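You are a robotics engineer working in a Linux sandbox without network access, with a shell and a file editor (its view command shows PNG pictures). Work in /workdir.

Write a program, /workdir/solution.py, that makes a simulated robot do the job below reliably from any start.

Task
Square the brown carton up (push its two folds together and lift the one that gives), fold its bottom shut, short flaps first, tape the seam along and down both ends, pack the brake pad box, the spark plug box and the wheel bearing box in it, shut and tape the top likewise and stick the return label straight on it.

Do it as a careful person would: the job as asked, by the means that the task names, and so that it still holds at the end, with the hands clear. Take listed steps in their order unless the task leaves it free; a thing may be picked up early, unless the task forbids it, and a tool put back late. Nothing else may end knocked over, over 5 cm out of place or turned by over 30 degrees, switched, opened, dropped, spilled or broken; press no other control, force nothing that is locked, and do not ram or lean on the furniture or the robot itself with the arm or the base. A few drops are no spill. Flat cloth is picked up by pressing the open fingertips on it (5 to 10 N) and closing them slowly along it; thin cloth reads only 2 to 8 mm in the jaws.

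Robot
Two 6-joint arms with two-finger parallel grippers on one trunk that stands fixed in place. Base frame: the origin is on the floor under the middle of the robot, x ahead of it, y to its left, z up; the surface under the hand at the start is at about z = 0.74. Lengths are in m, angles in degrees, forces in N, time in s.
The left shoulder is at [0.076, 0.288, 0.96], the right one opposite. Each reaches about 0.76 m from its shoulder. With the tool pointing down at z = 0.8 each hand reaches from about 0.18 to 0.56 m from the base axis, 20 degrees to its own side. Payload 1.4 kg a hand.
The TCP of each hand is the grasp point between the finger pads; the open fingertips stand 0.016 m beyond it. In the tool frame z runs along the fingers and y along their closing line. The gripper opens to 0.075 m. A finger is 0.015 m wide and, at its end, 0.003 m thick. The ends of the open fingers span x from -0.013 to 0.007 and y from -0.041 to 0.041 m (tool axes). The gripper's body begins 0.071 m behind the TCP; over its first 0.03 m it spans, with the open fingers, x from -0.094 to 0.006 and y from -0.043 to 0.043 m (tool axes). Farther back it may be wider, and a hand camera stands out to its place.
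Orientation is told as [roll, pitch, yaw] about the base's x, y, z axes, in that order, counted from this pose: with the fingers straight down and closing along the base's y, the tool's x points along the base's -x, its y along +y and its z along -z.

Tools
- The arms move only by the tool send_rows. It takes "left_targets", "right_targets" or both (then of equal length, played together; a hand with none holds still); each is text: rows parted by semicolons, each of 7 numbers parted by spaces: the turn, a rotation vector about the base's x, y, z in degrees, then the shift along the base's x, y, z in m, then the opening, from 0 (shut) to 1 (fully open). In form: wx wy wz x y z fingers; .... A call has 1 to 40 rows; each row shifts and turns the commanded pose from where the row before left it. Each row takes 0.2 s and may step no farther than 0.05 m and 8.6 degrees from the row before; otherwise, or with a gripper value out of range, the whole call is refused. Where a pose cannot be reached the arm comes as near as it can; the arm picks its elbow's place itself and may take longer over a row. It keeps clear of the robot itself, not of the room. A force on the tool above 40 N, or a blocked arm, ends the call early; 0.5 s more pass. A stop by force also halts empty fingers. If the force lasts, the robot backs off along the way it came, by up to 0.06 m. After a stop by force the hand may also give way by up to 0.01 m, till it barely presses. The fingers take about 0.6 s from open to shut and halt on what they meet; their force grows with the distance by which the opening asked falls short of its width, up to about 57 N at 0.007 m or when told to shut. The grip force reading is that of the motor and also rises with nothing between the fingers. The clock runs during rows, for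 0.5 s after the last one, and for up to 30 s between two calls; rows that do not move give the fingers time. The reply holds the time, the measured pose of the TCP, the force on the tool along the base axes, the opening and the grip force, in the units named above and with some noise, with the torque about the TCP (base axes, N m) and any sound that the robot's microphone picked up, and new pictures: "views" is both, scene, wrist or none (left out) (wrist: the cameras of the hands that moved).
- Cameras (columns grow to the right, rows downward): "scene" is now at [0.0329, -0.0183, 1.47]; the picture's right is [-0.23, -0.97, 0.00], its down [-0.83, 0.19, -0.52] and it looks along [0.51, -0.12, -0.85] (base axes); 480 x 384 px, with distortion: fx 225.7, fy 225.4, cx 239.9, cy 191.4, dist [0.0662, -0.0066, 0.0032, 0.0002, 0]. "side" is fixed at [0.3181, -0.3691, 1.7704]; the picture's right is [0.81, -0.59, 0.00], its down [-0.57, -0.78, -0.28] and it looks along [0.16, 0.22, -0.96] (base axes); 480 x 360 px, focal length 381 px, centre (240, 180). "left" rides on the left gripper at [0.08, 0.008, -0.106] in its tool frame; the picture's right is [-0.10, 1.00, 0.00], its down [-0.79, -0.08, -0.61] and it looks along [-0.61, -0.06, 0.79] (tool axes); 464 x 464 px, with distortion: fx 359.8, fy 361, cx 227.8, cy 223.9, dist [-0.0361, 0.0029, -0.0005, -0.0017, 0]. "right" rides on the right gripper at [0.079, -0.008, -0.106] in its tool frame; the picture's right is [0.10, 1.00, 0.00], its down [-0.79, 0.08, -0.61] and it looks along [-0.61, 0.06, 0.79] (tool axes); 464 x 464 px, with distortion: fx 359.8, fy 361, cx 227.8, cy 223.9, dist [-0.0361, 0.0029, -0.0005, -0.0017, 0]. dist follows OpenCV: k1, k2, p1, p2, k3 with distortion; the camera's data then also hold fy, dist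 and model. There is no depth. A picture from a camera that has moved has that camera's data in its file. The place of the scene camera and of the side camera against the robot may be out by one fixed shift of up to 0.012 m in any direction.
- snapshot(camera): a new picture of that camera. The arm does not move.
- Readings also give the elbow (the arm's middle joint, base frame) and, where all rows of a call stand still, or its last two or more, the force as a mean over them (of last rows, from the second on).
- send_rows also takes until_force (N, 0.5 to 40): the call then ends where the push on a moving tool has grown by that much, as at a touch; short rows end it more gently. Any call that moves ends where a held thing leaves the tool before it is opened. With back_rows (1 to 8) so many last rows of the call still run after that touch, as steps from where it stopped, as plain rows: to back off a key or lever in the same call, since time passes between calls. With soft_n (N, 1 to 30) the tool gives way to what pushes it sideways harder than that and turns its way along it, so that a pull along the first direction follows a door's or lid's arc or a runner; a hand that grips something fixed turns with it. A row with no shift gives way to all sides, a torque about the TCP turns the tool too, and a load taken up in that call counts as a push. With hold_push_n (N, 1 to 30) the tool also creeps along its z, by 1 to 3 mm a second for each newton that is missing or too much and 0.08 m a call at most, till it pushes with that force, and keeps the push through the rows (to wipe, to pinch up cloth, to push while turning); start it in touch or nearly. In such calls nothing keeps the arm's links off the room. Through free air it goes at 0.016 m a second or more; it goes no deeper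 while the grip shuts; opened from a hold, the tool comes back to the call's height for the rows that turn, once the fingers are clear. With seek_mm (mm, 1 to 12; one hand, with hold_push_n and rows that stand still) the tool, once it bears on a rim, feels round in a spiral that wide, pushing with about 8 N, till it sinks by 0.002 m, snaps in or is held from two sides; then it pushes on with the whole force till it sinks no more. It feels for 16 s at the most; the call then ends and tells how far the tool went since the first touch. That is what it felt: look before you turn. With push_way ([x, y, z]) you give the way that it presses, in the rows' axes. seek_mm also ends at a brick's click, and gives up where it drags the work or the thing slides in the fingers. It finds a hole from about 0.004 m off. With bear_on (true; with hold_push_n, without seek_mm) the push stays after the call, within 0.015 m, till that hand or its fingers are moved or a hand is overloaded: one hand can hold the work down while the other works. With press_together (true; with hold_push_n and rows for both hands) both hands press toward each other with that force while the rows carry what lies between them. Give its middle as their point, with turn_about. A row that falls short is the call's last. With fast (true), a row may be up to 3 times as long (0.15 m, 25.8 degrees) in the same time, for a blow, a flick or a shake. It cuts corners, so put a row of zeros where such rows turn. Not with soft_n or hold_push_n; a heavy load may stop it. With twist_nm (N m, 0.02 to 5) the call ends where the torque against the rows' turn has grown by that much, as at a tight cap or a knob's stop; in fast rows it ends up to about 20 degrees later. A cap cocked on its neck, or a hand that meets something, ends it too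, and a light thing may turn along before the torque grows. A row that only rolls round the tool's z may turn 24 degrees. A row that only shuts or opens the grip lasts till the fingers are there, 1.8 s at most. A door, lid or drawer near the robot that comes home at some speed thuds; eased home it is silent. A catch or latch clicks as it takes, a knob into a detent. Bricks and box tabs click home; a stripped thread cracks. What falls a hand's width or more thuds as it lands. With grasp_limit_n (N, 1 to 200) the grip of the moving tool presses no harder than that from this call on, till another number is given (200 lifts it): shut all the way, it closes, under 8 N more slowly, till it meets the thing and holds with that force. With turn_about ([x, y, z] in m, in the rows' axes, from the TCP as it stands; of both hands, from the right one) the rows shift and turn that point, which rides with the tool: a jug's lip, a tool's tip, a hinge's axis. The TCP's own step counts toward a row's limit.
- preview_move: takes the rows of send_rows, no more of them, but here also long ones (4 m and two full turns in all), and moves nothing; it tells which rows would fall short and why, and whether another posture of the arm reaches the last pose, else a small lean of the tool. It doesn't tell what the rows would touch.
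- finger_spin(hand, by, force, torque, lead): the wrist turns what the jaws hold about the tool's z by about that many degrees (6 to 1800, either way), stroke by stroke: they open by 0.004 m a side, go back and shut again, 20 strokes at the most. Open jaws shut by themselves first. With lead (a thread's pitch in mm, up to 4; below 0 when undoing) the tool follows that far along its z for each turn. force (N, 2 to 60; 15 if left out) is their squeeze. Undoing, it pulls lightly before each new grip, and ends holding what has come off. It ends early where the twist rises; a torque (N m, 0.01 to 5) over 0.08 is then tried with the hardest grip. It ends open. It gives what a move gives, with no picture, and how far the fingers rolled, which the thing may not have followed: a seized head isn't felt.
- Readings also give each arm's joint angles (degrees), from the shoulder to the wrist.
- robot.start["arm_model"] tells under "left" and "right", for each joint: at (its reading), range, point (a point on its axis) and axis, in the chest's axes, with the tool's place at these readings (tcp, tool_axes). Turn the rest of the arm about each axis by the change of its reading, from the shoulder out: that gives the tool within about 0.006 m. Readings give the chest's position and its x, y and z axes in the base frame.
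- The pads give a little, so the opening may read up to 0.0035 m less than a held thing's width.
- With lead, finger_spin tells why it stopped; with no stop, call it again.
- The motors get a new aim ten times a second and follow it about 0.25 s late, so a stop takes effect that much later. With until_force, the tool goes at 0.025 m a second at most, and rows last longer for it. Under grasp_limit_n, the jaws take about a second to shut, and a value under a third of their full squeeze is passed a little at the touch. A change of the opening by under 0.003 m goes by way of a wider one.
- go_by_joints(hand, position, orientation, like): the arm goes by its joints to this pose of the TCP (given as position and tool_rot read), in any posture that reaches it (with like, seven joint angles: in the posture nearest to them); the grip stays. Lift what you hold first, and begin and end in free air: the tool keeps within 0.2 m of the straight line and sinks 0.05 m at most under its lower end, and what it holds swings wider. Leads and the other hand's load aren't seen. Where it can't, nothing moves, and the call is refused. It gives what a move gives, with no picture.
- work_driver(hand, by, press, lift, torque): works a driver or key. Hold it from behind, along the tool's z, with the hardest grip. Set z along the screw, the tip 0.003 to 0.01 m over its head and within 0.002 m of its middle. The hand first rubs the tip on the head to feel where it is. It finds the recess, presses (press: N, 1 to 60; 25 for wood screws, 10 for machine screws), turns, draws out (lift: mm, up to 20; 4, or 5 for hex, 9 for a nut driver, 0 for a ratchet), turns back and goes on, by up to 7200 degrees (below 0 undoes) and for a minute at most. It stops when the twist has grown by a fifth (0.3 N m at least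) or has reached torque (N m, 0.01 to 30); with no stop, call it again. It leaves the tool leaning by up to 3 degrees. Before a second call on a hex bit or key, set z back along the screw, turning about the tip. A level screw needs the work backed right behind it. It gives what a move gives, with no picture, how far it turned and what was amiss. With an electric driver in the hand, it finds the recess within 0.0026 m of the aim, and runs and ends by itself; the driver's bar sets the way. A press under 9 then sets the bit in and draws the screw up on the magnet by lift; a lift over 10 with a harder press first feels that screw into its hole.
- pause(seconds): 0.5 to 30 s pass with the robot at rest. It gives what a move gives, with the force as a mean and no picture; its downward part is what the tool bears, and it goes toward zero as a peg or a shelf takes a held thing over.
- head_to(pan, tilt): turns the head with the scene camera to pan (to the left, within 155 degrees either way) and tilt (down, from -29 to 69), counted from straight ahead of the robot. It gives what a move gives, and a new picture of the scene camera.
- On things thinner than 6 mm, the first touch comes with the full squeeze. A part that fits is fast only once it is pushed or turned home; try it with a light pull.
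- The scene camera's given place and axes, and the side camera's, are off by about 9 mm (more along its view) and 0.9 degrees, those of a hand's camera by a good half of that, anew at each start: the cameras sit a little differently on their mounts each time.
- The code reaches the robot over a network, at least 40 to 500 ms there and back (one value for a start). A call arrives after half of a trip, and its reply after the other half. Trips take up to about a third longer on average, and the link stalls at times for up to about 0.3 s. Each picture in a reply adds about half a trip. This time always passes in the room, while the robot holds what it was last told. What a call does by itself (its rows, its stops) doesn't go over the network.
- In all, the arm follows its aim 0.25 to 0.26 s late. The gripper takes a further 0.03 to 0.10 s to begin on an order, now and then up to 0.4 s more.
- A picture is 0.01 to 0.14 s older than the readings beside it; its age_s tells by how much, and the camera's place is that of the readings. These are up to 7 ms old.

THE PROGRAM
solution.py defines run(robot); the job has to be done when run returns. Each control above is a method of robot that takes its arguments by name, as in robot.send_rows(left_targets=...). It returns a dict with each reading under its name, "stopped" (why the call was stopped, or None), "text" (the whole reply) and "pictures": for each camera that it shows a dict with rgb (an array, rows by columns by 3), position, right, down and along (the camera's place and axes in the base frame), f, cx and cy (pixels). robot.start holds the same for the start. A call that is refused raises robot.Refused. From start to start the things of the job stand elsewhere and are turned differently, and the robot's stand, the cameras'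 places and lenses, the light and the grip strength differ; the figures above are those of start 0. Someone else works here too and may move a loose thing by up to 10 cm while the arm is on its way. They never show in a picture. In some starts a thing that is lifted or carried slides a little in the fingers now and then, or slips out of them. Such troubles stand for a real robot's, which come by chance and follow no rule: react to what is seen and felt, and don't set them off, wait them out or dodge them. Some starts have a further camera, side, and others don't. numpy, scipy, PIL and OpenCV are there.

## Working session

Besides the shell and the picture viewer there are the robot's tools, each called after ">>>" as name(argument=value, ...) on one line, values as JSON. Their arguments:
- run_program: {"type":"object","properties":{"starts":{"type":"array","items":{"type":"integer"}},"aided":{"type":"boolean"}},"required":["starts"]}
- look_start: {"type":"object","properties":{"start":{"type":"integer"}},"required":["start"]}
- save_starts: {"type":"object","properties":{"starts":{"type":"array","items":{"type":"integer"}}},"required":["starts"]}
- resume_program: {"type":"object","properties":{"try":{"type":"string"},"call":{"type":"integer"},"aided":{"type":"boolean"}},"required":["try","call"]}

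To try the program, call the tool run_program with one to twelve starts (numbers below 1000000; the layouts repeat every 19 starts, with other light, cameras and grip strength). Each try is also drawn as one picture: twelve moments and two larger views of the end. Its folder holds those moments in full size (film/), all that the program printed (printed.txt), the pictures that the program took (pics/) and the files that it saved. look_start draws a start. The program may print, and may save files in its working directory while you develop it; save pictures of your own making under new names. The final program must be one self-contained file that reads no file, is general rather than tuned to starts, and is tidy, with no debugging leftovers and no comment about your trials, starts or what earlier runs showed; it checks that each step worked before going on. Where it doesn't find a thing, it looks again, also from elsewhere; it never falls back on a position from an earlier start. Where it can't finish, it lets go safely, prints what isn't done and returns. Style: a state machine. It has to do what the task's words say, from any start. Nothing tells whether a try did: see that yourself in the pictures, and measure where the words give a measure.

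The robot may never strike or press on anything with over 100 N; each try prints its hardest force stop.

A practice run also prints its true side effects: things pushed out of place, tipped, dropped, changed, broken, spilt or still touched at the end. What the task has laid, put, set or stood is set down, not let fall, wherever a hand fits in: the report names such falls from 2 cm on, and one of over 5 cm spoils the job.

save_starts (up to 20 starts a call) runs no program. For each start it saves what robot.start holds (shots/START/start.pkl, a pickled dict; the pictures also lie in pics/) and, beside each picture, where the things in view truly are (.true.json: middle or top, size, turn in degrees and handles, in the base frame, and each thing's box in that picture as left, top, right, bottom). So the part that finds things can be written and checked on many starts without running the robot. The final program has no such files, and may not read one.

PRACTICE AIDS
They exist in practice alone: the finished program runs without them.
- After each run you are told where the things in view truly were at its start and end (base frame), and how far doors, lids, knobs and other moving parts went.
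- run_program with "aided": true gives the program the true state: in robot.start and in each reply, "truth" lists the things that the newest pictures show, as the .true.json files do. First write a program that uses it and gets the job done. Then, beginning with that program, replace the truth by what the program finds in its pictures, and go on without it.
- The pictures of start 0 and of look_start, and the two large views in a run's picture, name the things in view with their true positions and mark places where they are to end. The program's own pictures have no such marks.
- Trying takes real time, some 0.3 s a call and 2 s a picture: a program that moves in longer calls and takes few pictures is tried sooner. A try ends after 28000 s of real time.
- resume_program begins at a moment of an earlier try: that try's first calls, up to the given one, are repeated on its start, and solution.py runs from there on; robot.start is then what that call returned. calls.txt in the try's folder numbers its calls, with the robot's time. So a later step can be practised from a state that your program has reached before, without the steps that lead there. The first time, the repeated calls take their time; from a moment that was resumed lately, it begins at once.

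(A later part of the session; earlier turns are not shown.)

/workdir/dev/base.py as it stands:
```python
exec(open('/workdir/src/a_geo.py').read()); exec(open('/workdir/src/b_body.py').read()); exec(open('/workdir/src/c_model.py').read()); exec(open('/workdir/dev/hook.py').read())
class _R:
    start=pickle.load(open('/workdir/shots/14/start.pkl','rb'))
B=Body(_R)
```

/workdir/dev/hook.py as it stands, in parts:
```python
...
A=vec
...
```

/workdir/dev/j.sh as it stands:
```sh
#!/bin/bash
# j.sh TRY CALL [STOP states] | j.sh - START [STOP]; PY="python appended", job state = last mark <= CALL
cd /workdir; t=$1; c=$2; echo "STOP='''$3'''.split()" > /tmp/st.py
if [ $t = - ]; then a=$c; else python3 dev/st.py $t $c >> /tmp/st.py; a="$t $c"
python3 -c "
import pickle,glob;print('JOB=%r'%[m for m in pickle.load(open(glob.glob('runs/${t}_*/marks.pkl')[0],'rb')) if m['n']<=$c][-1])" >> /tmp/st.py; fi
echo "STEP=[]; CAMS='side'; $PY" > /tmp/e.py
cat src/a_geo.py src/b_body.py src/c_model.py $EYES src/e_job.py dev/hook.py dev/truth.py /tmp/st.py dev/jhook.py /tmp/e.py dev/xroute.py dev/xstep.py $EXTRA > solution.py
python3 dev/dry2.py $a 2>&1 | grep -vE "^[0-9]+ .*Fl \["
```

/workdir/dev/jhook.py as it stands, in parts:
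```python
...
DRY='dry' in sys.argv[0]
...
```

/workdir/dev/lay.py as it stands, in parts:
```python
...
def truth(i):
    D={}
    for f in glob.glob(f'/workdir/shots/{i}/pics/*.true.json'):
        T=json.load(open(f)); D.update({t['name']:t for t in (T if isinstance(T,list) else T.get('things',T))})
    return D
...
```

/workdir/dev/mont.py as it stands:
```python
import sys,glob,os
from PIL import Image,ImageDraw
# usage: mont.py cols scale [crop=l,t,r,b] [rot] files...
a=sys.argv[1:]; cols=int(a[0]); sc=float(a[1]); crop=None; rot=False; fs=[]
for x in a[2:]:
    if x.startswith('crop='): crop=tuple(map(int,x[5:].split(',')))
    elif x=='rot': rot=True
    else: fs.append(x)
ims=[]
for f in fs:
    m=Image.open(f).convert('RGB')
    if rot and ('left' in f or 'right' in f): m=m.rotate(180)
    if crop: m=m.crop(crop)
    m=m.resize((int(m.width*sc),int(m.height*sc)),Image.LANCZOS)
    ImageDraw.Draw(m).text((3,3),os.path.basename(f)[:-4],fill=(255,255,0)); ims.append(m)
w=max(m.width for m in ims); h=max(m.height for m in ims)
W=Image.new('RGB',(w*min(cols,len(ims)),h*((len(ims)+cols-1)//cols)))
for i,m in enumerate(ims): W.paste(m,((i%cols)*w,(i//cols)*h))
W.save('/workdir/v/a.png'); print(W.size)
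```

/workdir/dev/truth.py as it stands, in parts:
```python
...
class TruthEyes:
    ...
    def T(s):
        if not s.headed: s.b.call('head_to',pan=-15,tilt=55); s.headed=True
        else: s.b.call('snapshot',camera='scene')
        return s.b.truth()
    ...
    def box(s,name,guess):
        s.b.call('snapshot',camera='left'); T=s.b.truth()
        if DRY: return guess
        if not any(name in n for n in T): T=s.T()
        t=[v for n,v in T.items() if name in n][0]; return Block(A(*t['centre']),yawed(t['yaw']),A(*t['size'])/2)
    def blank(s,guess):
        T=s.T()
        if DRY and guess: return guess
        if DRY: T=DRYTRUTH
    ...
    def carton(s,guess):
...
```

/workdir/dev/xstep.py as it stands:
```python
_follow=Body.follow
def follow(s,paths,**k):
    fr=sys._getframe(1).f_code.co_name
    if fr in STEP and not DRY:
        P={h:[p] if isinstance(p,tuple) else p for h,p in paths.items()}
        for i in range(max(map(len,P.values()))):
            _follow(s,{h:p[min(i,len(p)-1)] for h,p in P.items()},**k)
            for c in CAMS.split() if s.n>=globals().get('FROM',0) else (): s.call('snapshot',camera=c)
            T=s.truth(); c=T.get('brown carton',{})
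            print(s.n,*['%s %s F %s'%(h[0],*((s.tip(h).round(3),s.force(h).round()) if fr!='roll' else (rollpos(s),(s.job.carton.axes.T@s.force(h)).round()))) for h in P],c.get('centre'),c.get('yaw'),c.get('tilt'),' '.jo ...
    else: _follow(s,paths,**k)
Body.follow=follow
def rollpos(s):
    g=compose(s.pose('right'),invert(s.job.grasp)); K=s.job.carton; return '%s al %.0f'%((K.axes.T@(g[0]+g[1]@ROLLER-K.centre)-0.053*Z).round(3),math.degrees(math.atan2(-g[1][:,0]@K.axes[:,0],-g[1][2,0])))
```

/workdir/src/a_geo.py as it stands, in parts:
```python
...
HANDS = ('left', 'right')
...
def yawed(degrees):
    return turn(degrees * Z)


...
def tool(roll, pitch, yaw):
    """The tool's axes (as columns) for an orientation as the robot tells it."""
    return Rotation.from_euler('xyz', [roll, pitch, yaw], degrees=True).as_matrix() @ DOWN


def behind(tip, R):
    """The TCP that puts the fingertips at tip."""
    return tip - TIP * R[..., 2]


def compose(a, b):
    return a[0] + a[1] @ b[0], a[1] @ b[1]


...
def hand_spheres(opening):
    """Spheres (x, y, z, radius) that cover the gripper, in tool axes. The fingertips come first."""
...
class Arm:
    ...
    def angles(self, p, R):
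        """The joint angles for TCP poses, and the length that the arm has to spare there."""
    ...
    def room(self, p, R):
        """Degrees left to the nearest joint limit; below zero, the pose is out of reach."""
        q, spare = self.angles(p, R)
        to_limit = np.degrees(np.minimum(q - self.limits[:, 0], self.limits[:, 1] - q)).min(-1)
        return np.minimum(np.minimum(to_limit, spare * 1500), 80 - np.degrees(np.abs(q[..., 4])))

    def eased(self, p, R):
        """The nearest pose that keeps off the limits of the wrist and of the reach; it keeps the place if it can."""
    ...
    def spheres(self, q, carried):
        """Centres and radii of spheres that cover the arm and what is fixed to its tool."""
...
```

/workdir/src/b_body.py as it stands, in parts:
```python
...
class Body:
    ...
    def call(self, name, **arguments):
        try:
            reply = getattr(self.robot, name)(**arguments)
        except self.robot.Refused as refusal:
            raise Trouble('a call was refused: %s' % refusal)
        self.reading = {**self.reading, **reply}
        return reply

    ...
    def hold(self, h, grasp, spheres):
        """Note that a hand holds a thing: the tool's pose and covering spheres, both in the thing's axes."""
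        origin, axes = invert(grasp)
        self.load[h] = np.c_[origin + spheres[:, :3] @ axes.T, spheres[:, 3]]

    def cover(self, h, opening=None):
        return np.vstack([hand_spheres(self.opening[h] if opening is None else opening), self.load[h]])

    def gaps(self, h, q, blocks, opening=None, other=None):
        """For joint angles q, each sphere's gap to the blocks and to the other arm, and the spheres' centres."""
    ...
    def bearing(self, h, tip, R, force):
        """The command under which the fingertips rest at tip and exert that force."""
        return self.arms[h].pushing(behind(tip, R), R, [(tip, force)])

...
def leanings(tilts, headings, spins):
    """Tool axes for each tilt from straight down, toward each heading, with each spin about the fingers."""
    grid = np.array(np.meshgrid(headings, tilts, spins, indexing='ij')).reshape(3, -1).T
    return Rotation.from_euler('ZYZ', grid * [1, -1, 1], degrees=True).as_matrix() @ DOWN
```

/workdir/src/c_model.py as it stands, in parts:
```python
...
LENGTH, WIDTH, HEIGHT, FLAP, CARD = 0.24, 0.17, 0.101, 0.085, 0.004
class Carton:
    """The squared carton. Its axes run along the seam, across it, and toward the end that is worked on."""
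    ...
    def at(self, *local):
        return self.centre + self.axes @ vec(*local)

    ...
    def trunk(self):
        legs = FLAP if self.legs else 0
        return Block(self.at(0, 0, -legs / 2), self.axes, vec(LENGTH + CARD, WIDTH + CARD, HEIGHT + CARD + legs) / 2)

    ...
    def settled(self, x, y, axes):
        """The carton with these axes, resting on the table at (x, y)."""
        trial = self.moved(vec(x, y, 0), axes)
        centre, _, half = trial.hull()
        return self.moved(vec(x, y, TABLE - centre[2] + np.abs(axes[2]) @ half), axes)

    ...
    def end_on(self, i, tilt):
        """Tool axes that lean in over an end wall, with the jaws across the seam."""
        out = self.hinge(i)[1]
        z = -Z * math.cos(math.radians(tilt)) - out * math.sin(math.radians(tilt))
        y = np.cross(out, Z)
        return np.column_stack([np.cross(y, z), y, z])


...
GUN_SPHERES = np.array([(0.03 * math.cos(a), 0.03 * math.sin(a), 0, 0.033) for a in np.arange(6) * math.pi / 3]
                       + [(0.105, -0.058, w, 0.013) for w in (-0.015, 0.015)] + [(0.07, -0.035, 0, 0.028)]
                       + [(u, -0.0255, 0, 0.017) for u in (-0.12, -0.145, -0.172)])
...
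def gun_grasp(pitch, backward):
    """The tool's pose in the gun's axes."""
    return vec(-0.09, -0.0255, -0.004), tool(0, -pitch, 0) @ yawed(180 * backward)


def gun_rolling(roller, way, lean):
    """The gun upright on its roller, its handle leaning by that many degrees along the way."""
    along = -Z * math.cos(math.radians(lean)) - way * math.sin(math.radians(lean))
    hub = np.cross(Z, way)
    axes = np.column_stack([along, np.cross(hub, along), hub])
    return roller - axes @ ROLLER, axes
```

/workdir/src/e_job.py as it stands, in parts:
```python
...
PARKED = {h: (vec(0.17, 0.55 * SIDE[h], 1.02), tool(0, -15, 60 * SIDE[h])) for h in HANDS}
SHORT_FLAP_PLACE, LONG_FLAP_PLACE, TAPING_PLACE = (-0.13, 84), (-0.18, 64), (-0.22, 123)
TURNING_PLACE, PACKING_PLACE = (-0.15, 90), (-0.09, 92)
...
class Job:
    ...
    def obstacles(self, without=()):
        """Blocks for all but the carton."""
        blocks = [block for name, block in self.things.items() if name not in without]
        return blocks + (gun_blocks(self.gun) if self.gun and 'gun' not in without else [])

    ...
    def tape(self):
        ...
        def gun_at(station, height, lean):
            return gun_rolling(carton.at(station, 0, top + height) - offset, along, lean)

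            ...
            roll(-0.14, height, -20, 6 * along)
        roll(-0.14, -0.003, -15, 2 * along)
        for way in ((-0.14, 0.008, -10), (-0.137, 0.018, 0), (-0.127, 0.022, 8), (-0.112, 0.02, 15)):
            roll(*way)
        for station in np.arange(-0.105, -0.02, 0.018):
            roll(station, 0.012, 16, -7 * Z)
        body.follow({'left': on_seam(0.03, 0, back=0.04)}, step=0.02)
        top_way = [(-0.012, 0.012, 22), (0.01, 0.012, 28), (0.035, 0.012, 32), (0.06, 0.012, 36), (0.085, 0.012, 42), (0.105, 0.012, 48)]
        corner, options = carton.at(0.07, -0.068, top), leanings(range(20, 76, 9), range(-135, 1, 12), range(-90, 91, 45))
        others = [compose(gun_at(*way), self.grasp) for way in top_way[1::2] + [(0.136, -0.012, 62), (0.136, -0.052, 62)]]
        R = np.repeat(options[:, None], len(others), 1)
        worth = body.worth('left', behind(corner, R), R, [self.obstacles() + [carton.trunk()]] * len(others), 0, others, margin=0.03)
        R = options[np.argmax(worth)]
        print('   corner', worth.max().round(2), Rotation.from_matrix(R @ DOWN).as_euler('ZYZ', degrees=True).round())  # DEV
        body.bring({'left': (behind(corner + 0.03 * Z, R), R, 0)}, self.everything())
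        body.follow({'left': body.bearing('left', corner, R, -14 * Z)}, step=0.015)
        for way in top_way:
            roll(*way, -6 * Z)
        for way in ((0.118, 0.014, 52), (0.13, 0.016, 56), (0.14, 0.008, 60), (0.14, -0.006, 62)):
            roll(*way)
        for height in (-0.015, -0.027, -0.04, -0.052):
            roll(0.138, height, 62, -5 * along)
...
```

```bash
cd /workdir; head -40 runs/063*/printed.txt | cut -c1-190 | sed 's/ bw 92//; s/ lw 88//; s/ lbf 90//; s/ fbf 90//'; dev/j.sh 063 436 return_gun
```

```text
## 266 turn_over
   pinch ('left', 3, 30, 0.02, 18) 0.82
   carton [ 0.4228 -0.0958  0.792 ] h 98.0 tilt 90 [ 0. -0.  0.  1.] shear None other [] []
## 279 turn_over
## 279 pack
   pack spark 20 [0.89 1.  ]
   carton [ 0.4228 -0.0958  0.792 ] h 98.0 tilt 90 [ 0. -0.  0.  1.] shear None other [] [('spark', [-0.041, -0.041, -0.032], 0)]
## 304 pack
   pack brake 28 [0.58 1.  ]
   carton [ 0.4228 -0.0948  0.792 ] h 98.0 tilt 90 [ 0. -0.  0.  1.] shear None other [] [('brake', [-0.045, 0.031, -0.028], 0), ('spark', [-0.041, -0.04, -0.032], 0)]
## 329 pack
   pack bearing 28 [0.82 1.  ]
   carton [ 0.4228 -0.0948  0.792 ] h 98.0 tilt 90 [ 0. -0.  0.  1.] shear None other [] [('brake', [-0.045, 0.031, -0.028], 0), ('spark', [-0.041, -0.04, -0.032], 0), ('wheel', [-0.059, 0.0
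## 353 pack
## 353 fold_short
   clasp 1.4 [(array([-0.84, -0.  , -0.54]), 0.65), (array([ 0.75, -0.  , -0.66]), 0.65)] [0. 0. 0.]
   carton [ 0.4358 -0.1252  0.792 ] h 82.0 tilt 90 [ 0. -0.  0.  1.] shear None other [] [('brake', [-0.046, 0.032, -0.028], 0), ('spark', [-0.042, -0.039, -0.032], 0), ('wheel', [-0.059, 0.
## 364 fold_short
   carton [ 0.4358 -0.1252  0.792 ] h 82.0 tilt 90 [96. 60.  0.  1.] shear None other [] [('brake', [-0.046, 0.032, -0.028], 0), ('spark', [-0.042, -0.039, -0.032], 0), ('wheel', [-0.059, 0.
## 375 fold_long
   clasp 1.4 [(array([-0.84, -0.09, -0.54]), 0.65), (array([ 0.84, -0.  , -0.54]), 0.65)] [0. 0. 0.]
   carton [ 0.4397 -0.1758  0.792 ] h 61.0 tilt 90 [96. 60.  0.  1.] shear None other [] [('brake', [-0.046, 0.031, -0.028], 0), ('spark', [-0.042, -0.041, -0.032], 0), ('wheel', [-0.059, 0.
## 386 fold_long
392 r [ 0.454 -0.295  0.861] F [ 1. -2.  1.] l [ 0.346 -0.148  0.914] F [-2.  3.  0.] [0.514, -0.217, 0.792] -119.0 90 rtf 62 ltf 93
394 r [ 0.456 -0.285  0.85 ] F [ 0. -2.  9.] l [ 0.346 -0.147  0.914] F [-1.  3. -1.] [0.514, -0.217, 0.792] -119.0 90 rtf 87 ltf 93
396 r [ 0.449 -0.279  0.841] F [ 2. -1.  3.] l [ 0.346 -0.147  0.914] F [-2.  3. -0.] [0.514, -0.217, 0.792] -119.0 90 rtf 101 ltf 93
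398 l [ 0.365 -0.164  0.911] F [-6.  6. -0.] r [ 0.447 -0.276  0.84 ] F [ 6. -5.  5.] [0.514, -0.217, 0.792] -119.0 90 btf 15 rtf 102 ltf 93
400 l [ 0.382 -0.174  0.902] F [-6.  5.  3.] r [ 0.447 -0.276  0.84 ] F [ 4. -4.  4.] [0.514, -0.217, 0.792] -119.0 90 btf 32 rtf 102 ltf 93
402 l [ 0.396 -0.182  0.888] F [-3.  4.  4.] r [ 0.447 -0.276  0.84 ] F [ 4. -3.  4.] [0.514, -0.217, 0.792] -119.0 90 btf 48 rtf 102 ltf 93
404 l [ 0.403 -0.186  0.875] F [-2.  2.  6.] r [ 0.448 -0.277  0.84 ] F [ 2. -1.  3.] [0.514, -0.217, 0.792] -119.0 90 btf 62 rtf 102 ltf 93
406 l [ 0.409 -0.19   0.857] F [-1. -1.  5.] r [ 0.449 -0.278  0.84 ] F [1. 0. 4.] [0.514, -0.217, 0.792] -119.0 90 btf 79 rtf 102 ltf 93
408 l [ 0.41  -0.19   0.845] F [ 1. -2.  6.] r [ 0.45 -0.28  0.84] F [0. 1. 4.] [0.514, -0.217, 0.792] -119.0 90 btf 90 rtf 102 ltf 93
410 l [ 0.41  -0.19   0.844] F [ 0. -2.  9.] r [ 0.467 -0.286  0.848] F [-1.  1.  2.] [0.514, -0.217, 0.792] -119.0 90 btf 90 rtf 92 ltf 93
412 r [ 0.431 -0.356  0.874] F [-0.  2. -1.] [0.514, -0.217, 0.792] -119.0 90 btf 90 rtf 90 ltf 93
415 r [ 0.511 -0.241  0.905] F [ 3. -1. -0.] [0.514, -0.217, 0.792] -119.0 90 btf 90 rtf 90 ltf 93
417 r [ 0.495 -0.232  0.901] F [ 7. -4.  3.] l [ 0.411 -0.19   0.845] F [-3.  1.  8.] [0.514, -0.217, 0.792] -119.0 90 btf 90 ftf 13 rtf 90 ltf 93
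419 r [ 0.489 -0.229  0.899] F [ 7. -4.  5.] l [ 0.411 -0.19   0.845] F [-2. -2.  8.] [0.514, -0.217, 0.792] -119.0 90 btf 90 ftf 20 rtf 90 ltf 93
421 r [ 0.476 -0.222  0.89 ] F [ 7. -4.  6.] l [ 0.411 -0.19   0.845] F [-2.  0.  8.] [0.514, -0.217, 0.792] -119.0 90 btf 90 ftf 42 rtf 90 ltf 93
423 r [ 0.452 -0.214  0.871] F [ 5. -2.  4.] l [ 0.41  -0.19   0.845] F [-2.  1.  6.] [0.514, -0.217, 0.792] -119.0 90 btf 90 ftf 71 rtf 90 ltf 93
425 r [ 0.45  -0.213  0.851] F [ 1. -2.  8.] l [ 0.41  -0.19   0.844] F [ 0. -1.  7.] [0.514, -0.217, 0.792] -119.0 90 btf 90 ftf 90 rtf 90 ltf 93
## 436 take_gun
   clasp 0.8 [(array([-0.91, -0.14, -0.4 ]), 0.65), (array([ 0.57, -0.53, -0.63]), 0)] [0. 0. 0.]
## 448 take_gun
## 456 tape
   corner 1.0 [  69.   65. -180.]
## 513 return_gun
```

```bash
cd /workdir && PY="STEP=['roll']; FROM=9999" dev/j.sh 063 436 return_gun | tail -1; cat >> solution.py <<'E'
E
```

```text
## 513 return_gun
```

>>> resume_program(try="063_start14", call=436, aided=true)

```text
start 14: the program ran to its end; ended at 886 s after 56 calls; force stops 0; side effects: rt carton front top is still touched; rt gun is still touched; picture: runs/064_start14/film.png
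truly, at the start (base frame, m): brown carton middle [0.46, -0.06, 0.742], turned -90.0 degrees; brake pad box middle [0.321, 0.267, 0.757], turned -93.0 degrees; brown carton inside top [0.415, -0.06, 0.828], turned -90.0 degrees; spark plug box middle [0.365, 0.119, 0.753], turned -65.0 degrees; wheel bearing box middle [0.545, 0.323, 0.752], turned 61.0 degrees; return label middle [0.585, 0.19, 0.815], turned -90.0 degrees; brown carton front bottom flap middle [0.366, -0.06, 0.742], turned to 0.0 degrees (shut 90.0, open 0.0); brown carton left bottom flap middle [0.37, -0.025, 0.749], turned to 0.0 degrees (shut 90.0, open 0.0); brown carton back bottom flap middle [0.366, -0.23, 0.752], turned to 0.0 degrees (shut 90.0, open 0.0); brown carton left wall middle [0.46, -0.025, 0.749], turned to 2.0 degrees (shut 90.0, open 0.0); brown carton back wall middle [0.46, -0.23, 0.752], turned to 178.0 degrees (shut 90.0, open 0.0); brown carton left top flap middle [0.55, -0.025, 0.749], turned to 0.0 degrees (shut 90.0, open 0.0); brown carton front top flap middle [0.554, -0.06, 0.742], turned to 0.0 degrees (shut 90.0, open 0.0); label feeder middle [0.611, 0.19, 0.777], turned -90.0 degrees; brown carton back top flap middle [0.554, -0.23, 0.752], turned to 0.0 degrees (shut 90.0, open 0.0)
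truly, at the end (base frame, m): brown carton middle [0.503, -0.17, 0.792], turned -60.0 degrees; brake pad box middle [0.426, -0.268, 0.764], turned 122.0 degrees; spark plug box middle [0.485, -0.229, 0.76], turned -59.0 degrees; wheel bearing box middle [0.445, -0.269, 0.793], turned 31.0 degrees; return label middle [0.585, 0.19, 0.815], turned -90.0 degrees; brown carton left top flap middle [0.391, -0.147, 0.837], turned to 92.4 degrees (shut 90.0, open 0.0); red tape gun middle [0.339, -0.059, 0.987], turned -62.0 degrees; brown carton front top flap middle [0.465, -0.192, 0.843], turned to 90.3 degrees (shut 90.0, open 0.0); brown carton left wall middle [0.368, -0.111, 0.792], turned to 87.7 degrees (shut 90.0, open 0.0); brown carton back top flap middle [0.393, -0.241, 0.843], turned to 90.0 degrees (shut 90.0, open 0.0); brown carton right top flap middle [0.467, -0.285, 0.839], turned to 90.0 degrees (shut 90.0, open 0.0); brown carton back wall middle [0.355, -0.262, 0.792], turned to 92.3 degrees (shut 90.0, open 0.0); brown carton right wall middle [0.49, -0.322, 0.792], turned to 87.7 degrees (shut 90.0, open 0.0); label feeder middle [0.611, 0.19, 0.777], turned -90.0 degrees; leaflet middle [0.854, -0.145, 0.873], turned -90.0 degrees
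truly, parts that move: brown carton front bottom flap turns from 90 (shut) to 0 (open) degrees: 0 at the start, 0 to 0 on the way, 0 at the end; brown carton left bottom flap turns from 90 (shut) to 0 (open) degrees: 0 at the start, 0 to 0 on the way, 0 at the end; brown carton back bottom flap turns from 90 (shut) to 0 (open) degrees: 0 at the start, 0 to 0 on the way, 0 at the end; brown carton left wall turns from 90 (shut) to 0 (open) degrees: 2 at the start, 2 to 87.7 on the way, 87.7 at the end; brown carton back wall turns from 90 (shut) to 0 (open) degrees: 178 at the start, 92.3 to 178 on the way, 92.3 at the end; brown carton left top flap turns from 90 (shut) to 0 (open) degrees: 0 at the start, 0 to 171.2 on the way, 92.4 at the end; brown carton front top flap turns from 90 (shut) to 0 (open) degrees: 0 at the start, -12.6 to 90.3 on the way, 90.3 at the end; brown carton back top flap turns from 90 (shut) to 0 (open) degrees: 0 at the start, 0 to 90.5 on the way, 90 at the end
6. -1. -6.] [0.503, -0.171, 0.792] -60.0 90 ltf 92 lw 88 ftf 90 btf 90 bw 92 rtf 90 rw 88
473 r [-0.113 -0.008  0.01 ] al -20 F [-3. -1. -2.] [0.503, -0.171, 0.792] -60.0 90 ltf 92 lw 88 ftf 90 btf 90 bw 92 rtf 90 rw 88
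474 r [-0.136 -0.008  0.011] al -10 F [-3. -2. -2.] [0.503, -0.171, 0.792] -60.0 90 ltf 92 lw 88 ftf 90 btf 90 bw 92 rtf 90 rw 88
475 r [-0.138 -0.009  0.021] al 0 F [-3. -1. -3.] [0.503, -0.171, 0.792] -60.0 90 ltf 92 lw 88 ftf 90 btf 90 bw 92 rtf 90 rw 88
476 r [-0.132 -0.009  0.021] al 8 F [-3. -2. -3.] [0.503, -0.171, 0.792] -60.0 90 ltf 92 lw 88 ftf 90 btf 90 bw 92 rtf 90 rw 88
477 r [-0.118 -0.009  0.018] al 15 F [-1. -2. -3.] [0.503, -0.171, 0.792] -60.0 90 ltf 92 lw 88 ftf 90 btf 90 bw 92 rtf 90 rw 88
   >> 478 : rip
478 r [-0.119 -0.01   0.015] al 17 F [-2. -1.  3.] [0.503, -0.171, 0.792] -60.0 90 ltf 92 lw 88 ftf 90 btf 90 bw 92 rtf 90 rw 88
479 r [-0.109 -0.013  0.015] al 18 F [-2. -2.  3.] [0.503, -0.171, 0.792] -60.0 90 ltf 92 lw 88 ftf 90 btf 90 bw 92 rtf 90 rw 88
   >> 480 : rip
480 r [-0.085 -0.014  0.015] al 17 F [-2. -1.  1.] [0.503, -0.171, 0.792] -60.0 90 ltf 92 lw 88 ftf 90 btf 90 bw 92 rtf 90 rw 88
   >> 481 : rip
481 r [-0.06  -0.012  0.015] al 16 F [-2. -2.  1.] [0.503, -0.171, 0.792] -60.0 90 ltf 92 lw 88 ftf 90 btf 90 bw 92 rtf 90 rw 88
   >> 482 : rip
482 r [-0.042 -0.01   0.014] al 16 F [-1. -2.  2.] [0.503, -0.171, 0.792] -60.0 90 ltf 92 lw 88 ftf 90 btf 90 bw 92 rtf 90 rw 88
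   corner 0.84 [  69.   65. -180.]
   >> 486 : rip
486 r [-0.013 -0.011  0.015] al 21 F [-1. -1.  1.] [0.503, -0.17, 0.792] -60.0 90 ltf 92 ftf 90 lw 88 btf 90 rtf 90 bw 92 rw 88
   >> 487 : rip
487 r [ 0.005 -0.01   0.016] al 27 F [-1. -1.  1.] [0.503, -0.17, 0.792] -60.0 90 ltf 92 ftf 90 lw 88 btf 90 rtf 90 bw 92 rw 88
   >> 488 : rip
488 r [ 0.027 -0.008  0.015] al 31 F [-0. -0.  2.] [0.503, -0.17, 0.792] -60.0 90 ltf 92 ftf 90 lw 88 btf 90 rtf 90 bw 92 rw 88
   >> 489 : rip
489 r [ 0.049 -0.009  0.015] al 36 F [-0.  1.  2.] [0.503, -0.17, 0.792] -60.0 90 ltf 92 ftf 90 lw 88 btf 90 rtf 90 bw 92 rw 88
   >> 490 : rip
490 r [ 0.07  -0.006  0.014] al 43 F [-2.  2.  0.] [0.503, -0.17, 0.792] -60.0 90 ltf 92 ftf 90 lw 88 btf 90 rtf 90 bw 92 rw 88
   >> 491 : rip
491 r [ 0.089 -0.007  0.014] al 49 F [-2.  1.  1.] [0.503, -0.17, 0.792] -60.0 90 ltf 92 ftf 90 lw 88 btf 90 rtf 90 bw 92 rw 88
TROUBLE 492 a move was cut short: out of reach ['row 3 (row 3: the arm would meet the other arm; short by 0.008 m and 2.0 degrees)'] [1042, 1006, 1284, 276]
```

```bash
cd /workdir && cat > /tmp/t.py <<'E'
exec(open('/workdir/dev/base.py').read())
import glob
L={e['n']:e for e in pickle.load(open(glob.glob('/workdir/runs/064_*/log.pkl')[0],'rb'))}
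def gap(pl,pr,ol=0,orr=.3):
    cl,rl=B.arms['left'].spheres(B.arms['left'].angles(*pl)[0],hand_spheres(ol)); cr,rr=B.arms['right'].spheres(B.arms['right'].angles(*pr)[0],hand_spheres(orr))
    d=np.linalg.norm(cl[:,None]-cr[None],axis=-1)-rl[:,None]-rr[None]; i,j=np.unravel_index(d.argmin(),d.shape); return round(d.min(),3),int(i),int(j)
for n in (489,490,491,492):
    e=L[n]; st=e['state']; r=e['r']; C={h:(np.array(st[h][0]),tool(*st[h][1])) for h in HANDS}; M={h:(np.array(r[h+'_position']),tool(*r[h+'_tool_rot'])) for h in HANDS}
    print(n,'cc',gap(C['left'],C['right']),'mm',gap(M['left'],M['right']),'cm',gap(C['left'],M['right']),'mc',gap(M['left'],C['right']),C['left'][0],M['left'][0],C['right'][0],M['right'][0])
print(len(hand_spheres(0)))
E
python3 /tmp/t.py; python3 dev/mont.py 2 1.2 runs/064*/film/11*.png
```

```text
489 cc (np.float64(0.098), 48, 0) mm (np.float64(0.079), 26, 2) cm (np.float64(0.103), 48, 0) mc (np.float64(0.073), 26, 2) [ 0.4374 -0.0733  0.7686] [ 0.4568 -0.1072  0.8489] [ 0.3701 -0.0858  1.0287] [ 0.37   -0.0902  1.0366]
490 cc (np.float64(0.073), 49, 0) mm (np.float64(0.076), 50, 20) cm (np.float64(0.083), 49, 0) mc (np.float64(0.07), 50, 20) [ 0.4374 -0.0733  0.7686] [ 0.4569 -0.1073  0.8489] [ 0.3501 -0.0455  1.0217] [ 0.3485 -0.0555  1.0242]
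491 cc (np.float64(0.041), 52, 20) mm (np.float64(0.057), 52, 28) cm (np.float64(0.051), 52, 20) mc (np.float64(0.046), 52, 20) [ 0.4374 -0.0733  0.7686] [ 0.4569 -0.1073  0.8489] [ 0.3331 -0.0089  1.0127] [ 0.3325 -0.0237  1.0116]
492 cc (np.float64(0.035), 52, 20) mm (np.float64(0.042), 52, 20) cm (np.float64(0.035), 52, 20) mc (np.float64(0.042), 52, 20) [ 0.4374 -0.0733  0.7686] [ 0.457  -0.1073  0.8489] [ 0.3232 -0.005   1.0108] [ 0.3232 -0.005   1.0108]
44
(768, 480)
```

View /workdir/v/a.png

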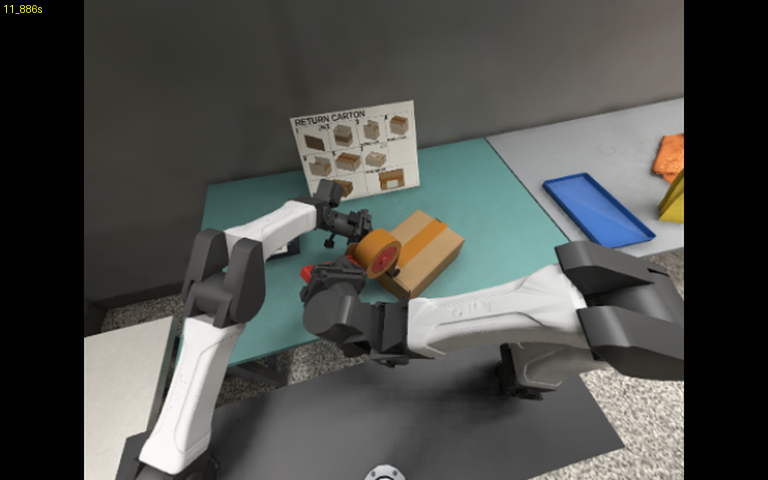

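```bash
cd /workdir && cat > /tmp/t.py <<'E'
exec(open('/workdir/dev/base.py').read())
top=HEIGHT/2+0.003; grasp=gun_grasp(20,True); B.hold('right',grasp,GUN_SPHERES); B.opening['right']=.3
def gap(pl,pr,ol):
    cl,rl=B.arms['left'].spheres(B.arms['left'].angles(*pl)[0],hand_spheres(ol)); cr,rr=B.arms['right'].spheres(B.arms['right'].angles(*pr)[0],B.cover('right'))
    d=np.linalg.norm(cl[:,None]-cr[None],axis=-1)-rl[:,None]-rr[None]; d[:,44:56]+=0.025; return d.min()
for legs in (True,False):
 for x in (0.39,0.43):
  for y in (-0.18,-0.22,-0.25):
    out=[]
    for hd in (116,123,130,137,144):
        K=Carton(0*Z,np.eye(3),[90]*4,legs).settled(x,y,yawed(hd)); T=K.axes[:,0]
        G=lambda s,h,a: compose(gun_rolling(K.at(s,0,top+h),T,a),grasp)
        allr=[G(-.175,-.045,-20),G(-.14,0,-20),G(-.112,.02,15),G(-.03,.012,16),G(.06,.012,36),G(.118,.014,52),G(.14,.008,60),G(.138,-.052,62),G(.138,-.052,40),G(.2,-.05,8)]
        rr=min(B.arms['right'].room(*p) for p in allr)
        R=K.end_on(0,43); seam=(behind(K.at(.08,0,top),R),R); sg=gap(seam,allr[3],.5); sr=min(B.arms['left'].room(*seam),B.arms['left'].room(seam[0]+.08*Z,R))
        best=(-1,); c=K.at(.07,-.068,top)
        for R in leanings(range(29,76,9),range(-135,-40,12),(-45,0,45)):
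            p=(behind(c,R),R)
            if B.arms['left'].room(*p)<5 or B.gaps('left',B.arms['left'].angles(*p)[0],[K.trunk()],0,False)[0][26:].min()<0.008: continue
            cm=B.arms['left'].eased(*B.bearing('left',c,R,-14*Z)); g=min(gap(l,r,0) for l in(p,cm) for r in allr[4:8:1]); best=max(best,(g,))
        out.append('h%d R%3.0f seam %3.0f/%3.0f cor %3.0f'%(hd,rr,sr,1000*sg,1000*best[0]))
    print(int(legs),x,y,' | '.join(out))
E
python3 /tmp/t.py
```

```text
1 0.39 -0.18 h116 R  7 seam  49/ 55 cor  14 | h123 R  9 seam  50/ 51 cor  48 | h130 R 11 seam  50/ 48 cor  66 | h137 R 12 seam  48/ 47 cor  66 | h144 R-31 seam  45/ 47 cor  66
1 0.39 -0.22 h116 R  7 seam  46/ 53 cor  28 | h123 R  9 seam  47/ 50 cor  63 | h130 R 10 seam  46/ 48 cor  66 | h137 R-18 seam  43/ 47 cor  66 | h144 R-69 seam  39/ 47 cor  66
1 0.39 -0.25 h116 R  8 seam  42/ 52 cor  39 | h123 R  9 seam  43/ 49 cor  66 | h130 R -0 seam  41/ 47 cor  66 | h137 R-51 seam  38/ 47 cor  66 | h144 R-101 seam  22/ 47 cor  66
1 0.43 -0.18 h116 R 11 seam  46/ 57 cor  -0 | h123 R 14 seam  48/ 52 cor  38 | h130 R 17 seam  48/ 49 cor  66 | h137 R-23 seam  47/ 47 cor  66 | h144 R-76 seam  44/ 46 cor  66
1 0.43 -0.22 h116 R 12 seam  42/ 55 cor  12 | h123 R 15 seam  43/ 51 cor  50 | h130 R -5 seam  43/ 48 cor  66 | h137 R-58 seam  41/ 47 cor  66 | h144 R-111 seam  36/ 46 cor  66
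1 0.43 -0.25 h116 R 13 seam  22/ 54 cor  22 | h123 R 15 seam  26/ 50 cor  60 | h130 R-35 seam  24/ 48 cor  66 | h137 R-88 seam  16/ 47 cor  66 | h144 R-141 seam   2/ 47 cor  66
0 0.39 -0.18 h116 R  7 seam  68/ 55 cor  33 | h123 R  9 seam  68/ 51 cor  62 | h130 R 11 seam  69/ 48 cor  66 | h137 R 12 seam  67/ 47 cor  66 | h144 R 11 seam  62/ 47 cor  66
0 0.39 -0.22 h116 R  7 seam  65/ 53 cor  41 | h123 R  9 seam  66/ 50 cor  66 | h130 R 10 seam  65/ 48 cor  66 | h137 R 11 seam  63/ 47 cor  66 | h144 R-18 seam  59/ 47 cor  66
0 0.39 -0.25 h116 R  8 seam  62/ 52 cor  45 | h123 R  9 seam  63/ 49 cor  66 | h130 R 10 seam  61/ 47 cor  66 | h137 R  1 seam  58/ 47 cor  66 | h144 R-51 seam  54/ 47 cor  66
0 0.43 -0.18 h116 R 11 seam  65/ 57 cor  16 | h123 R 14 seam  67/ 52 cor  50 | h130 R 17 seam  67/ 49 cor  66 | h137 R 14 seam  66/ 47 cor  66 | h144 R-27 seam  63/ 46 cor  66
0 0.43 -0.22 h116 R 12 seam  62/ 55 cor  25 | h123 R 15 seam  63/ 51 cor  59 | h130 R 14 seam  63/ 48 cor  66 | h137 R -8 seam  61/ 47 cor  66 | h144 R-63 seam  58/ 46 cor  66
0 0.43 -0.25 h116 R 13 seam  58/ 54 cor  34 | h123 R 15 seam  59/ 50 cor  65 | h130 R 12 seam  59/ 48 cor  66 | h137 R-39 seam  56/ 47 cor  66 | h144 R-94 seam  52/ 47 cor  66
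```

```bash
cd /workdir && python3 - <<'E'
s=open('src/e_job.py').read()
i=s.index("        corner, options = carton.at(0.07"); j=s.index("        print('   corner'")
s=s[:i]+'''        corner, options = carton.at(0.07, -0.068, top), leanings(range(29, 76, 9), range(-135, -40, 12), (0, 45, -45))
        worth = body.worth('left', behind(corner, options)[:, None], options[:, None], [self.obstacles() + [carton.trunk()]], 0, margin=0.01)
        options = options[worth > worth.max() - 0.3]
        commands = [body.bearing('left', corner, R, -14 * Z) for R in options]
        q = body.arms['left'].angles(*(np.array([command[k] for command in commands]) for k in (0, 1)))[0]
        passing = [compose(gun_at(*way), self.grasp) for way in top_way[1::2] + [(0.14, 0.008, 60), (0.138, -0.052, 62)]]
        worth = np.min([body.gaps('left', q, [], 0, other)[0][:, 38:].min(1) for other in passing], axis=0)
        R = options[np.argmax(worth > min(worth.max() - 0.005, 0.055))]
'''+s[j:]
s=s.replace("(-0.22, 123)","(-0.205, 126)")
open('src/e_job.py','w').write(s)
E
grep -n "^## " runs/064*/printed.txt; dev/j.sh 064 456 return_gun
```

```text
1:## 436 take_gun
4:## 448 take_gun
5:## 456 tape
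## 456 tape
   corner 0.02 [ 81.  56. 180.]
## 513 return_gun
```

```bash
cd /workdir && dev/j.sh 064 448 return_gun
```

```text
## 448 take_gun
   clasp 0.8 [(array([-0.84, -0.  , -0.54]), 0.65), (array([ 0.57, -0.71, -0.41]), 0)] [0. 0. 0.]
## 459 take_gun
## 467 tape
   corner 0.04 [  93.   56. -135.]
## 524 return_gun
```

>>> resume_program(try="064_start14", call=448, aided=true)

```text
start 14: the program crashed; ended at 843 s after 11 calls; force stops 0; side effects: none; picture: runs/065_start14/film.png
truly, at the start (base frame, m): brown carton middle [0.46, -0.06, 0.742], turned -90.0 degrees; brake pad box middle [0.321, 0.267, 0.757], turned -93.0 degrees; brown carton inside top [0.415, -0.06, 0.828], turned -90.0 degrees; spark plug box middle [0.365, 0.119, 0.753], turned -65.0 degrees; wheel bearing box middle [0.545, 0.323, 0.752], turned 61.0 degrees; return label middle [0.585, 0.19, 0.815], turned -90.0 degrees; brown carton front bottom flap middle [0.366, -0.06, 0.742], turned to 0.0 degrees (shut 90.0, open 0.0); brown carton left bottom flap middle [0.37, -0.025, 0.749], turned to 0.0 degrees (shut 90.0, open 0.0); brown carton back bottom flap middle [0.366, -0.23, 0.752], turned to 0.0 degrees (shut 90.0, open 0.0); brown carton left wall middle [0.46, -0.025, 0.749], turned to 2.0 degrees (shut 90.0, open 0.0); brown carton back wall middle [0.46, -0.23, 0.752], turned to 178.0 degrees (shut 90.0, open 0.0); brown carton left top flap middle [0.55, -0.025, 0.749], turned to 0.0 degrees (shut 90.0, open 0.0); brown carton front top flap middle [0.554, -0.06, 0.742], turned to 0.0 degrees (shut 90.0, open 0.0); label feeder middle [0.611, 0.19, 0.777], turned -90.0 degrees; brown carton back top flap middle [0.554, -0.23, 0.752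], turned to 0.0 degrees (shut 90.0, open 0.0)
truly, at the end (base frame, m): spark plug box middle [0.486, -0.226, 0.76], turned -56.0 degrees; return label middle [0.585, 0.19, 0.815], turned -90.0 degrees; brown carton back top flap middle [0.387, -0.247, 0.869], turned to 52.7 degrees (shut 90.0, open 0.0); brown carton back wall middle [0.358, -0.266, 0.792], turned to 92.3 degrees (shut 90.0, open 0.0); yellow filter element middle [0.02, 0.875, 0.769], turned 0.0 degrees; brown carton right top flap middle [0.471, -0.283, 0.84], turned to 88.9 degrees (shut 90.0, open 0.0); red tape gun middle [0.512, -0.544, 0.769], turned 32.0 degrees
truly, parts that move: brown carton front bottom flap turns from 90 (shut) to 0 (open) degrees: 0 at the start, 0 to 90 on the way, 90 at the end; brown carton left bottom flap turns from 90 (shut) to 0 (open) degrees: 0 at the start, 0 to 0 on the way, 0 at the end; brown carton back bottom flap turns from 90 (shut) to 0 (open) degrees: 0 at the start, 0 to 0 on the way, 0 at the end; brown carton left wall turns from 90 (shut) to 0 (open) degrees: 2 at the start, 2 to 87.7 on the way, 87.7 at the end; brown carton back wall turns from 90 (shut) to 0 (open) degrees: 178 at the start, 92.3 to 178 on the way, 92.3 at the end; brown carton left top flap turns from 90 (shut) to 0 (open) degrees: 0 at the start, 0 to 92.8 on the way, 92.4 at the end; brown carton front top flap turns from 90 (shut) to 0 (open) degrees: 0 at the start, 0 to 49.7 on the way, 49.4 at the end; brown carton back top flap turns from 90 (shut) to 0 (open) degrees: 0 at the start, 0 to 53 on the way, 52.7 at the end
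## 448 take_gun
   clasp 0.8 [(array([-0.84, -0.  , -0.54]), 0.65), (array([ 0.57, -0.71, -0.41]), 0)] [0. 0. 0.]
Traceback (most recent call last):
  File "solution.py", line 1268, in run
    state=getattr(job,state)()
  File "solution.py", line 984, in take_gun
    return self.shift_carton(TAPING_PLACE, 'take_gun')
           ~~~~~~~~~~~~~~~~~^^^^^^^^^^^^^^^^^^^^^^^^^^
  File "solution.py", line 737, in shift_carton
    self.see_carton()
    ~~~~~~~~~~~~~~~^^
  File "solution.py", line 613, in see_carton
    self.carton = self.eyes.carton(self.carton)
                  ~~~~~~~~~~~~~~~~^^^^^^^^^^^^^
  File "solution.py", line 1223, in carton
    hd=heading(guess.axes[:,0]); yaw=hd+wrap(T['brown carton']['yaw']-hd,180)
                                             ~^^^^^^^^^^^^^^^^
KeyError: 'brown carton'
```

```bash
cd /workdir && python3 - <<'E'
s=open('dev/truth.py').read()
s=s.replace("""        if DRY: return guess
        P=lambda""","""        if DRY: return guess
        if 'brown carton' not in T: s.b.call('snapshot',camera='side'); T={**T,**s.b.truth()}
        if 'brown carton' not in T:
            t=[t for n,t in T.items() if n.startswith('brown carton') and 'yaw' in t and 'back' in n]; print(t); w=T['brown carton back wall']; ax=yawed(T['spark plug box']['yaw']); c=A(*w['centre'])
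            T['brown carton']=dict(centre=c+0.17*ax[:,1]*np.sign(ax[0,1]),yaw=T['spark plug box']['yaw'],tilt=90)
        P=lambda""")
open('dev/truth.py','w').write(s)
E
dev/j.sh 064 448 return_gun | tail -1
```

```text
## 524 return_gun
```

>>> resume_program(try="064_start14", call=448, aided=true)

```text
start 14: the program ran to its end; ended at 859 s after 21 calls; force stops 0; side effects: none; picture: runs/066_start14/film.png
truly, at the start (base frame, m): brown carton middle [0.46, -0.06, 0.742], turned -90.0 degrees; brake pad box middle [0.321, 0.267, 0.757], turned -93.0 degrees; brown carton inside top [0.415, -0.06, 0.828], turned -90.0 degrees; spark plug box middle [0.365, 0.119, 0.753], turned -65.0 degrees; wheel bearing box middle [0.545, 0.323, 0.752], turned 61.0 degrees; return label middle [0.585, 0.19, 0.815], turned -90.0 degrees; brown carton front bottom flap middle [0.366, -0.06, 0.742], turned to 0.0 degrees (shut 90.0, open 0.0); brown carton left bottom flap middle [0.37, -0.025, 0.749], turned to 0.0 degrees (shut 90.0, open 0.0); brown carton back bottom flap middle [0.366, -0.23, 0.752], turned to 0.0 degrees (shut 90.0, open 0.0); brown carton left wall middle [0.46, -0.025, 0.749], turned to 2.0 degrees (shut 90.0, open 0.0); brown carton back wall middle [0.46, -0.23, 0.752], turned to 178.0 degrees (shut 90.0, open 0.0); brown carton left top flap middle [0.55, -0.025, 0.749], turned to 0.0 degrees (shut 90.0, open 0.0); brown carton front top flap middle [0.554, -0.06, 0.742], turned to 0.0 degrees (shut 90.0, open 0.0); label feeder middle [0.611, 0.19, 0.777], turned -90.0 degrees; brown carton back top flap middle [0.554, -0.23, 0.752], turned to 0.0 degrees (shut 90.0, open 0.0)
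truly, at the end (base frame, m): brown carton middle [0.502, -0.166, 0.792], turned -57.0 degrees; brake pad box middle [0.43, -0.268, 0.764], turned 125.0 degrees; spark plug box middle [0.487, -0.226, 0.76], turned -56.0 degrees; wheel bearing box middle [0.45, -0.268, 0.793], turned 34.0 degrees; return label middle [0.585, 0.19, 0.815], turned -90.0 degrees; yellow filter element middle [0.02, 0.875, 0.769], turned 0.0 degrees
truly, parts that move: brown carton front bottom flap turns from 90 (shut) to 0 (open) degrees: 0 at the start, 0 to 90 on the way, 90 at the end; brown carton left bottom flap turns from 90 (shut) to 0 (open) degrees: 0 at the start, 0 to 0 on the way, 0 at the end; brown carton back bottom flap turns from 90 (shut) to 0 (open) degrees: 0 at the start, 0 to 0 on the way, 0 at the end; brown carton left wall turns from 90 (shut) to 0 (open) degrees: 2 at the start, 2 to 87.7 on the way, 87.7 at the end; brown carton back wall turns from 90 (shut) to 0 (open) degrees: 178 at the start, 92.3 to 178 on the way, 92.3 at the end; brown carton left top flap turns from 90 (shut) to 0 (open) degrees: 0 at the start, 0 to 92.4 on the way, 92.4 at the end; brown carton front top flap turns from 90 (shut) to 0 (open) degrees: 0 at the start, 0 to 49.4 on the way, 49.4 at the end; brown carton back top flap turns from 90 (shut) to 0 (open) degrees: 0 at the start, 0 to 52.7 on the way, 52.7 at the end
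## 448 take_gun
   clasp 0.8 [(array([-0.84, -0.  , -0.54]), 0.65), (array([ 0.57, -0.71, -0.41]), 0)] [0. 0. 0.]
   carton [ 0.4305 -0.216   0.792 ] h 123.0 tilt 90 [92. 89. 53. 48.] shear None other [] [('brake', [-0.043, 0.029, -0.028], 0), ('spark', [-0.039, -0.042, -0.032], 0), ('wheel', [-0.054, 0.012, 0.001], 0)]
## 460 take_gun
## 468 tape
   >> 469 : thud
TROUBLE 469 a move was cut short: stopped in row 16 (right hand): the held thing left the tool; the commanded pose is now the measured one [] [1017, 419, 369, 1295, 276]
```

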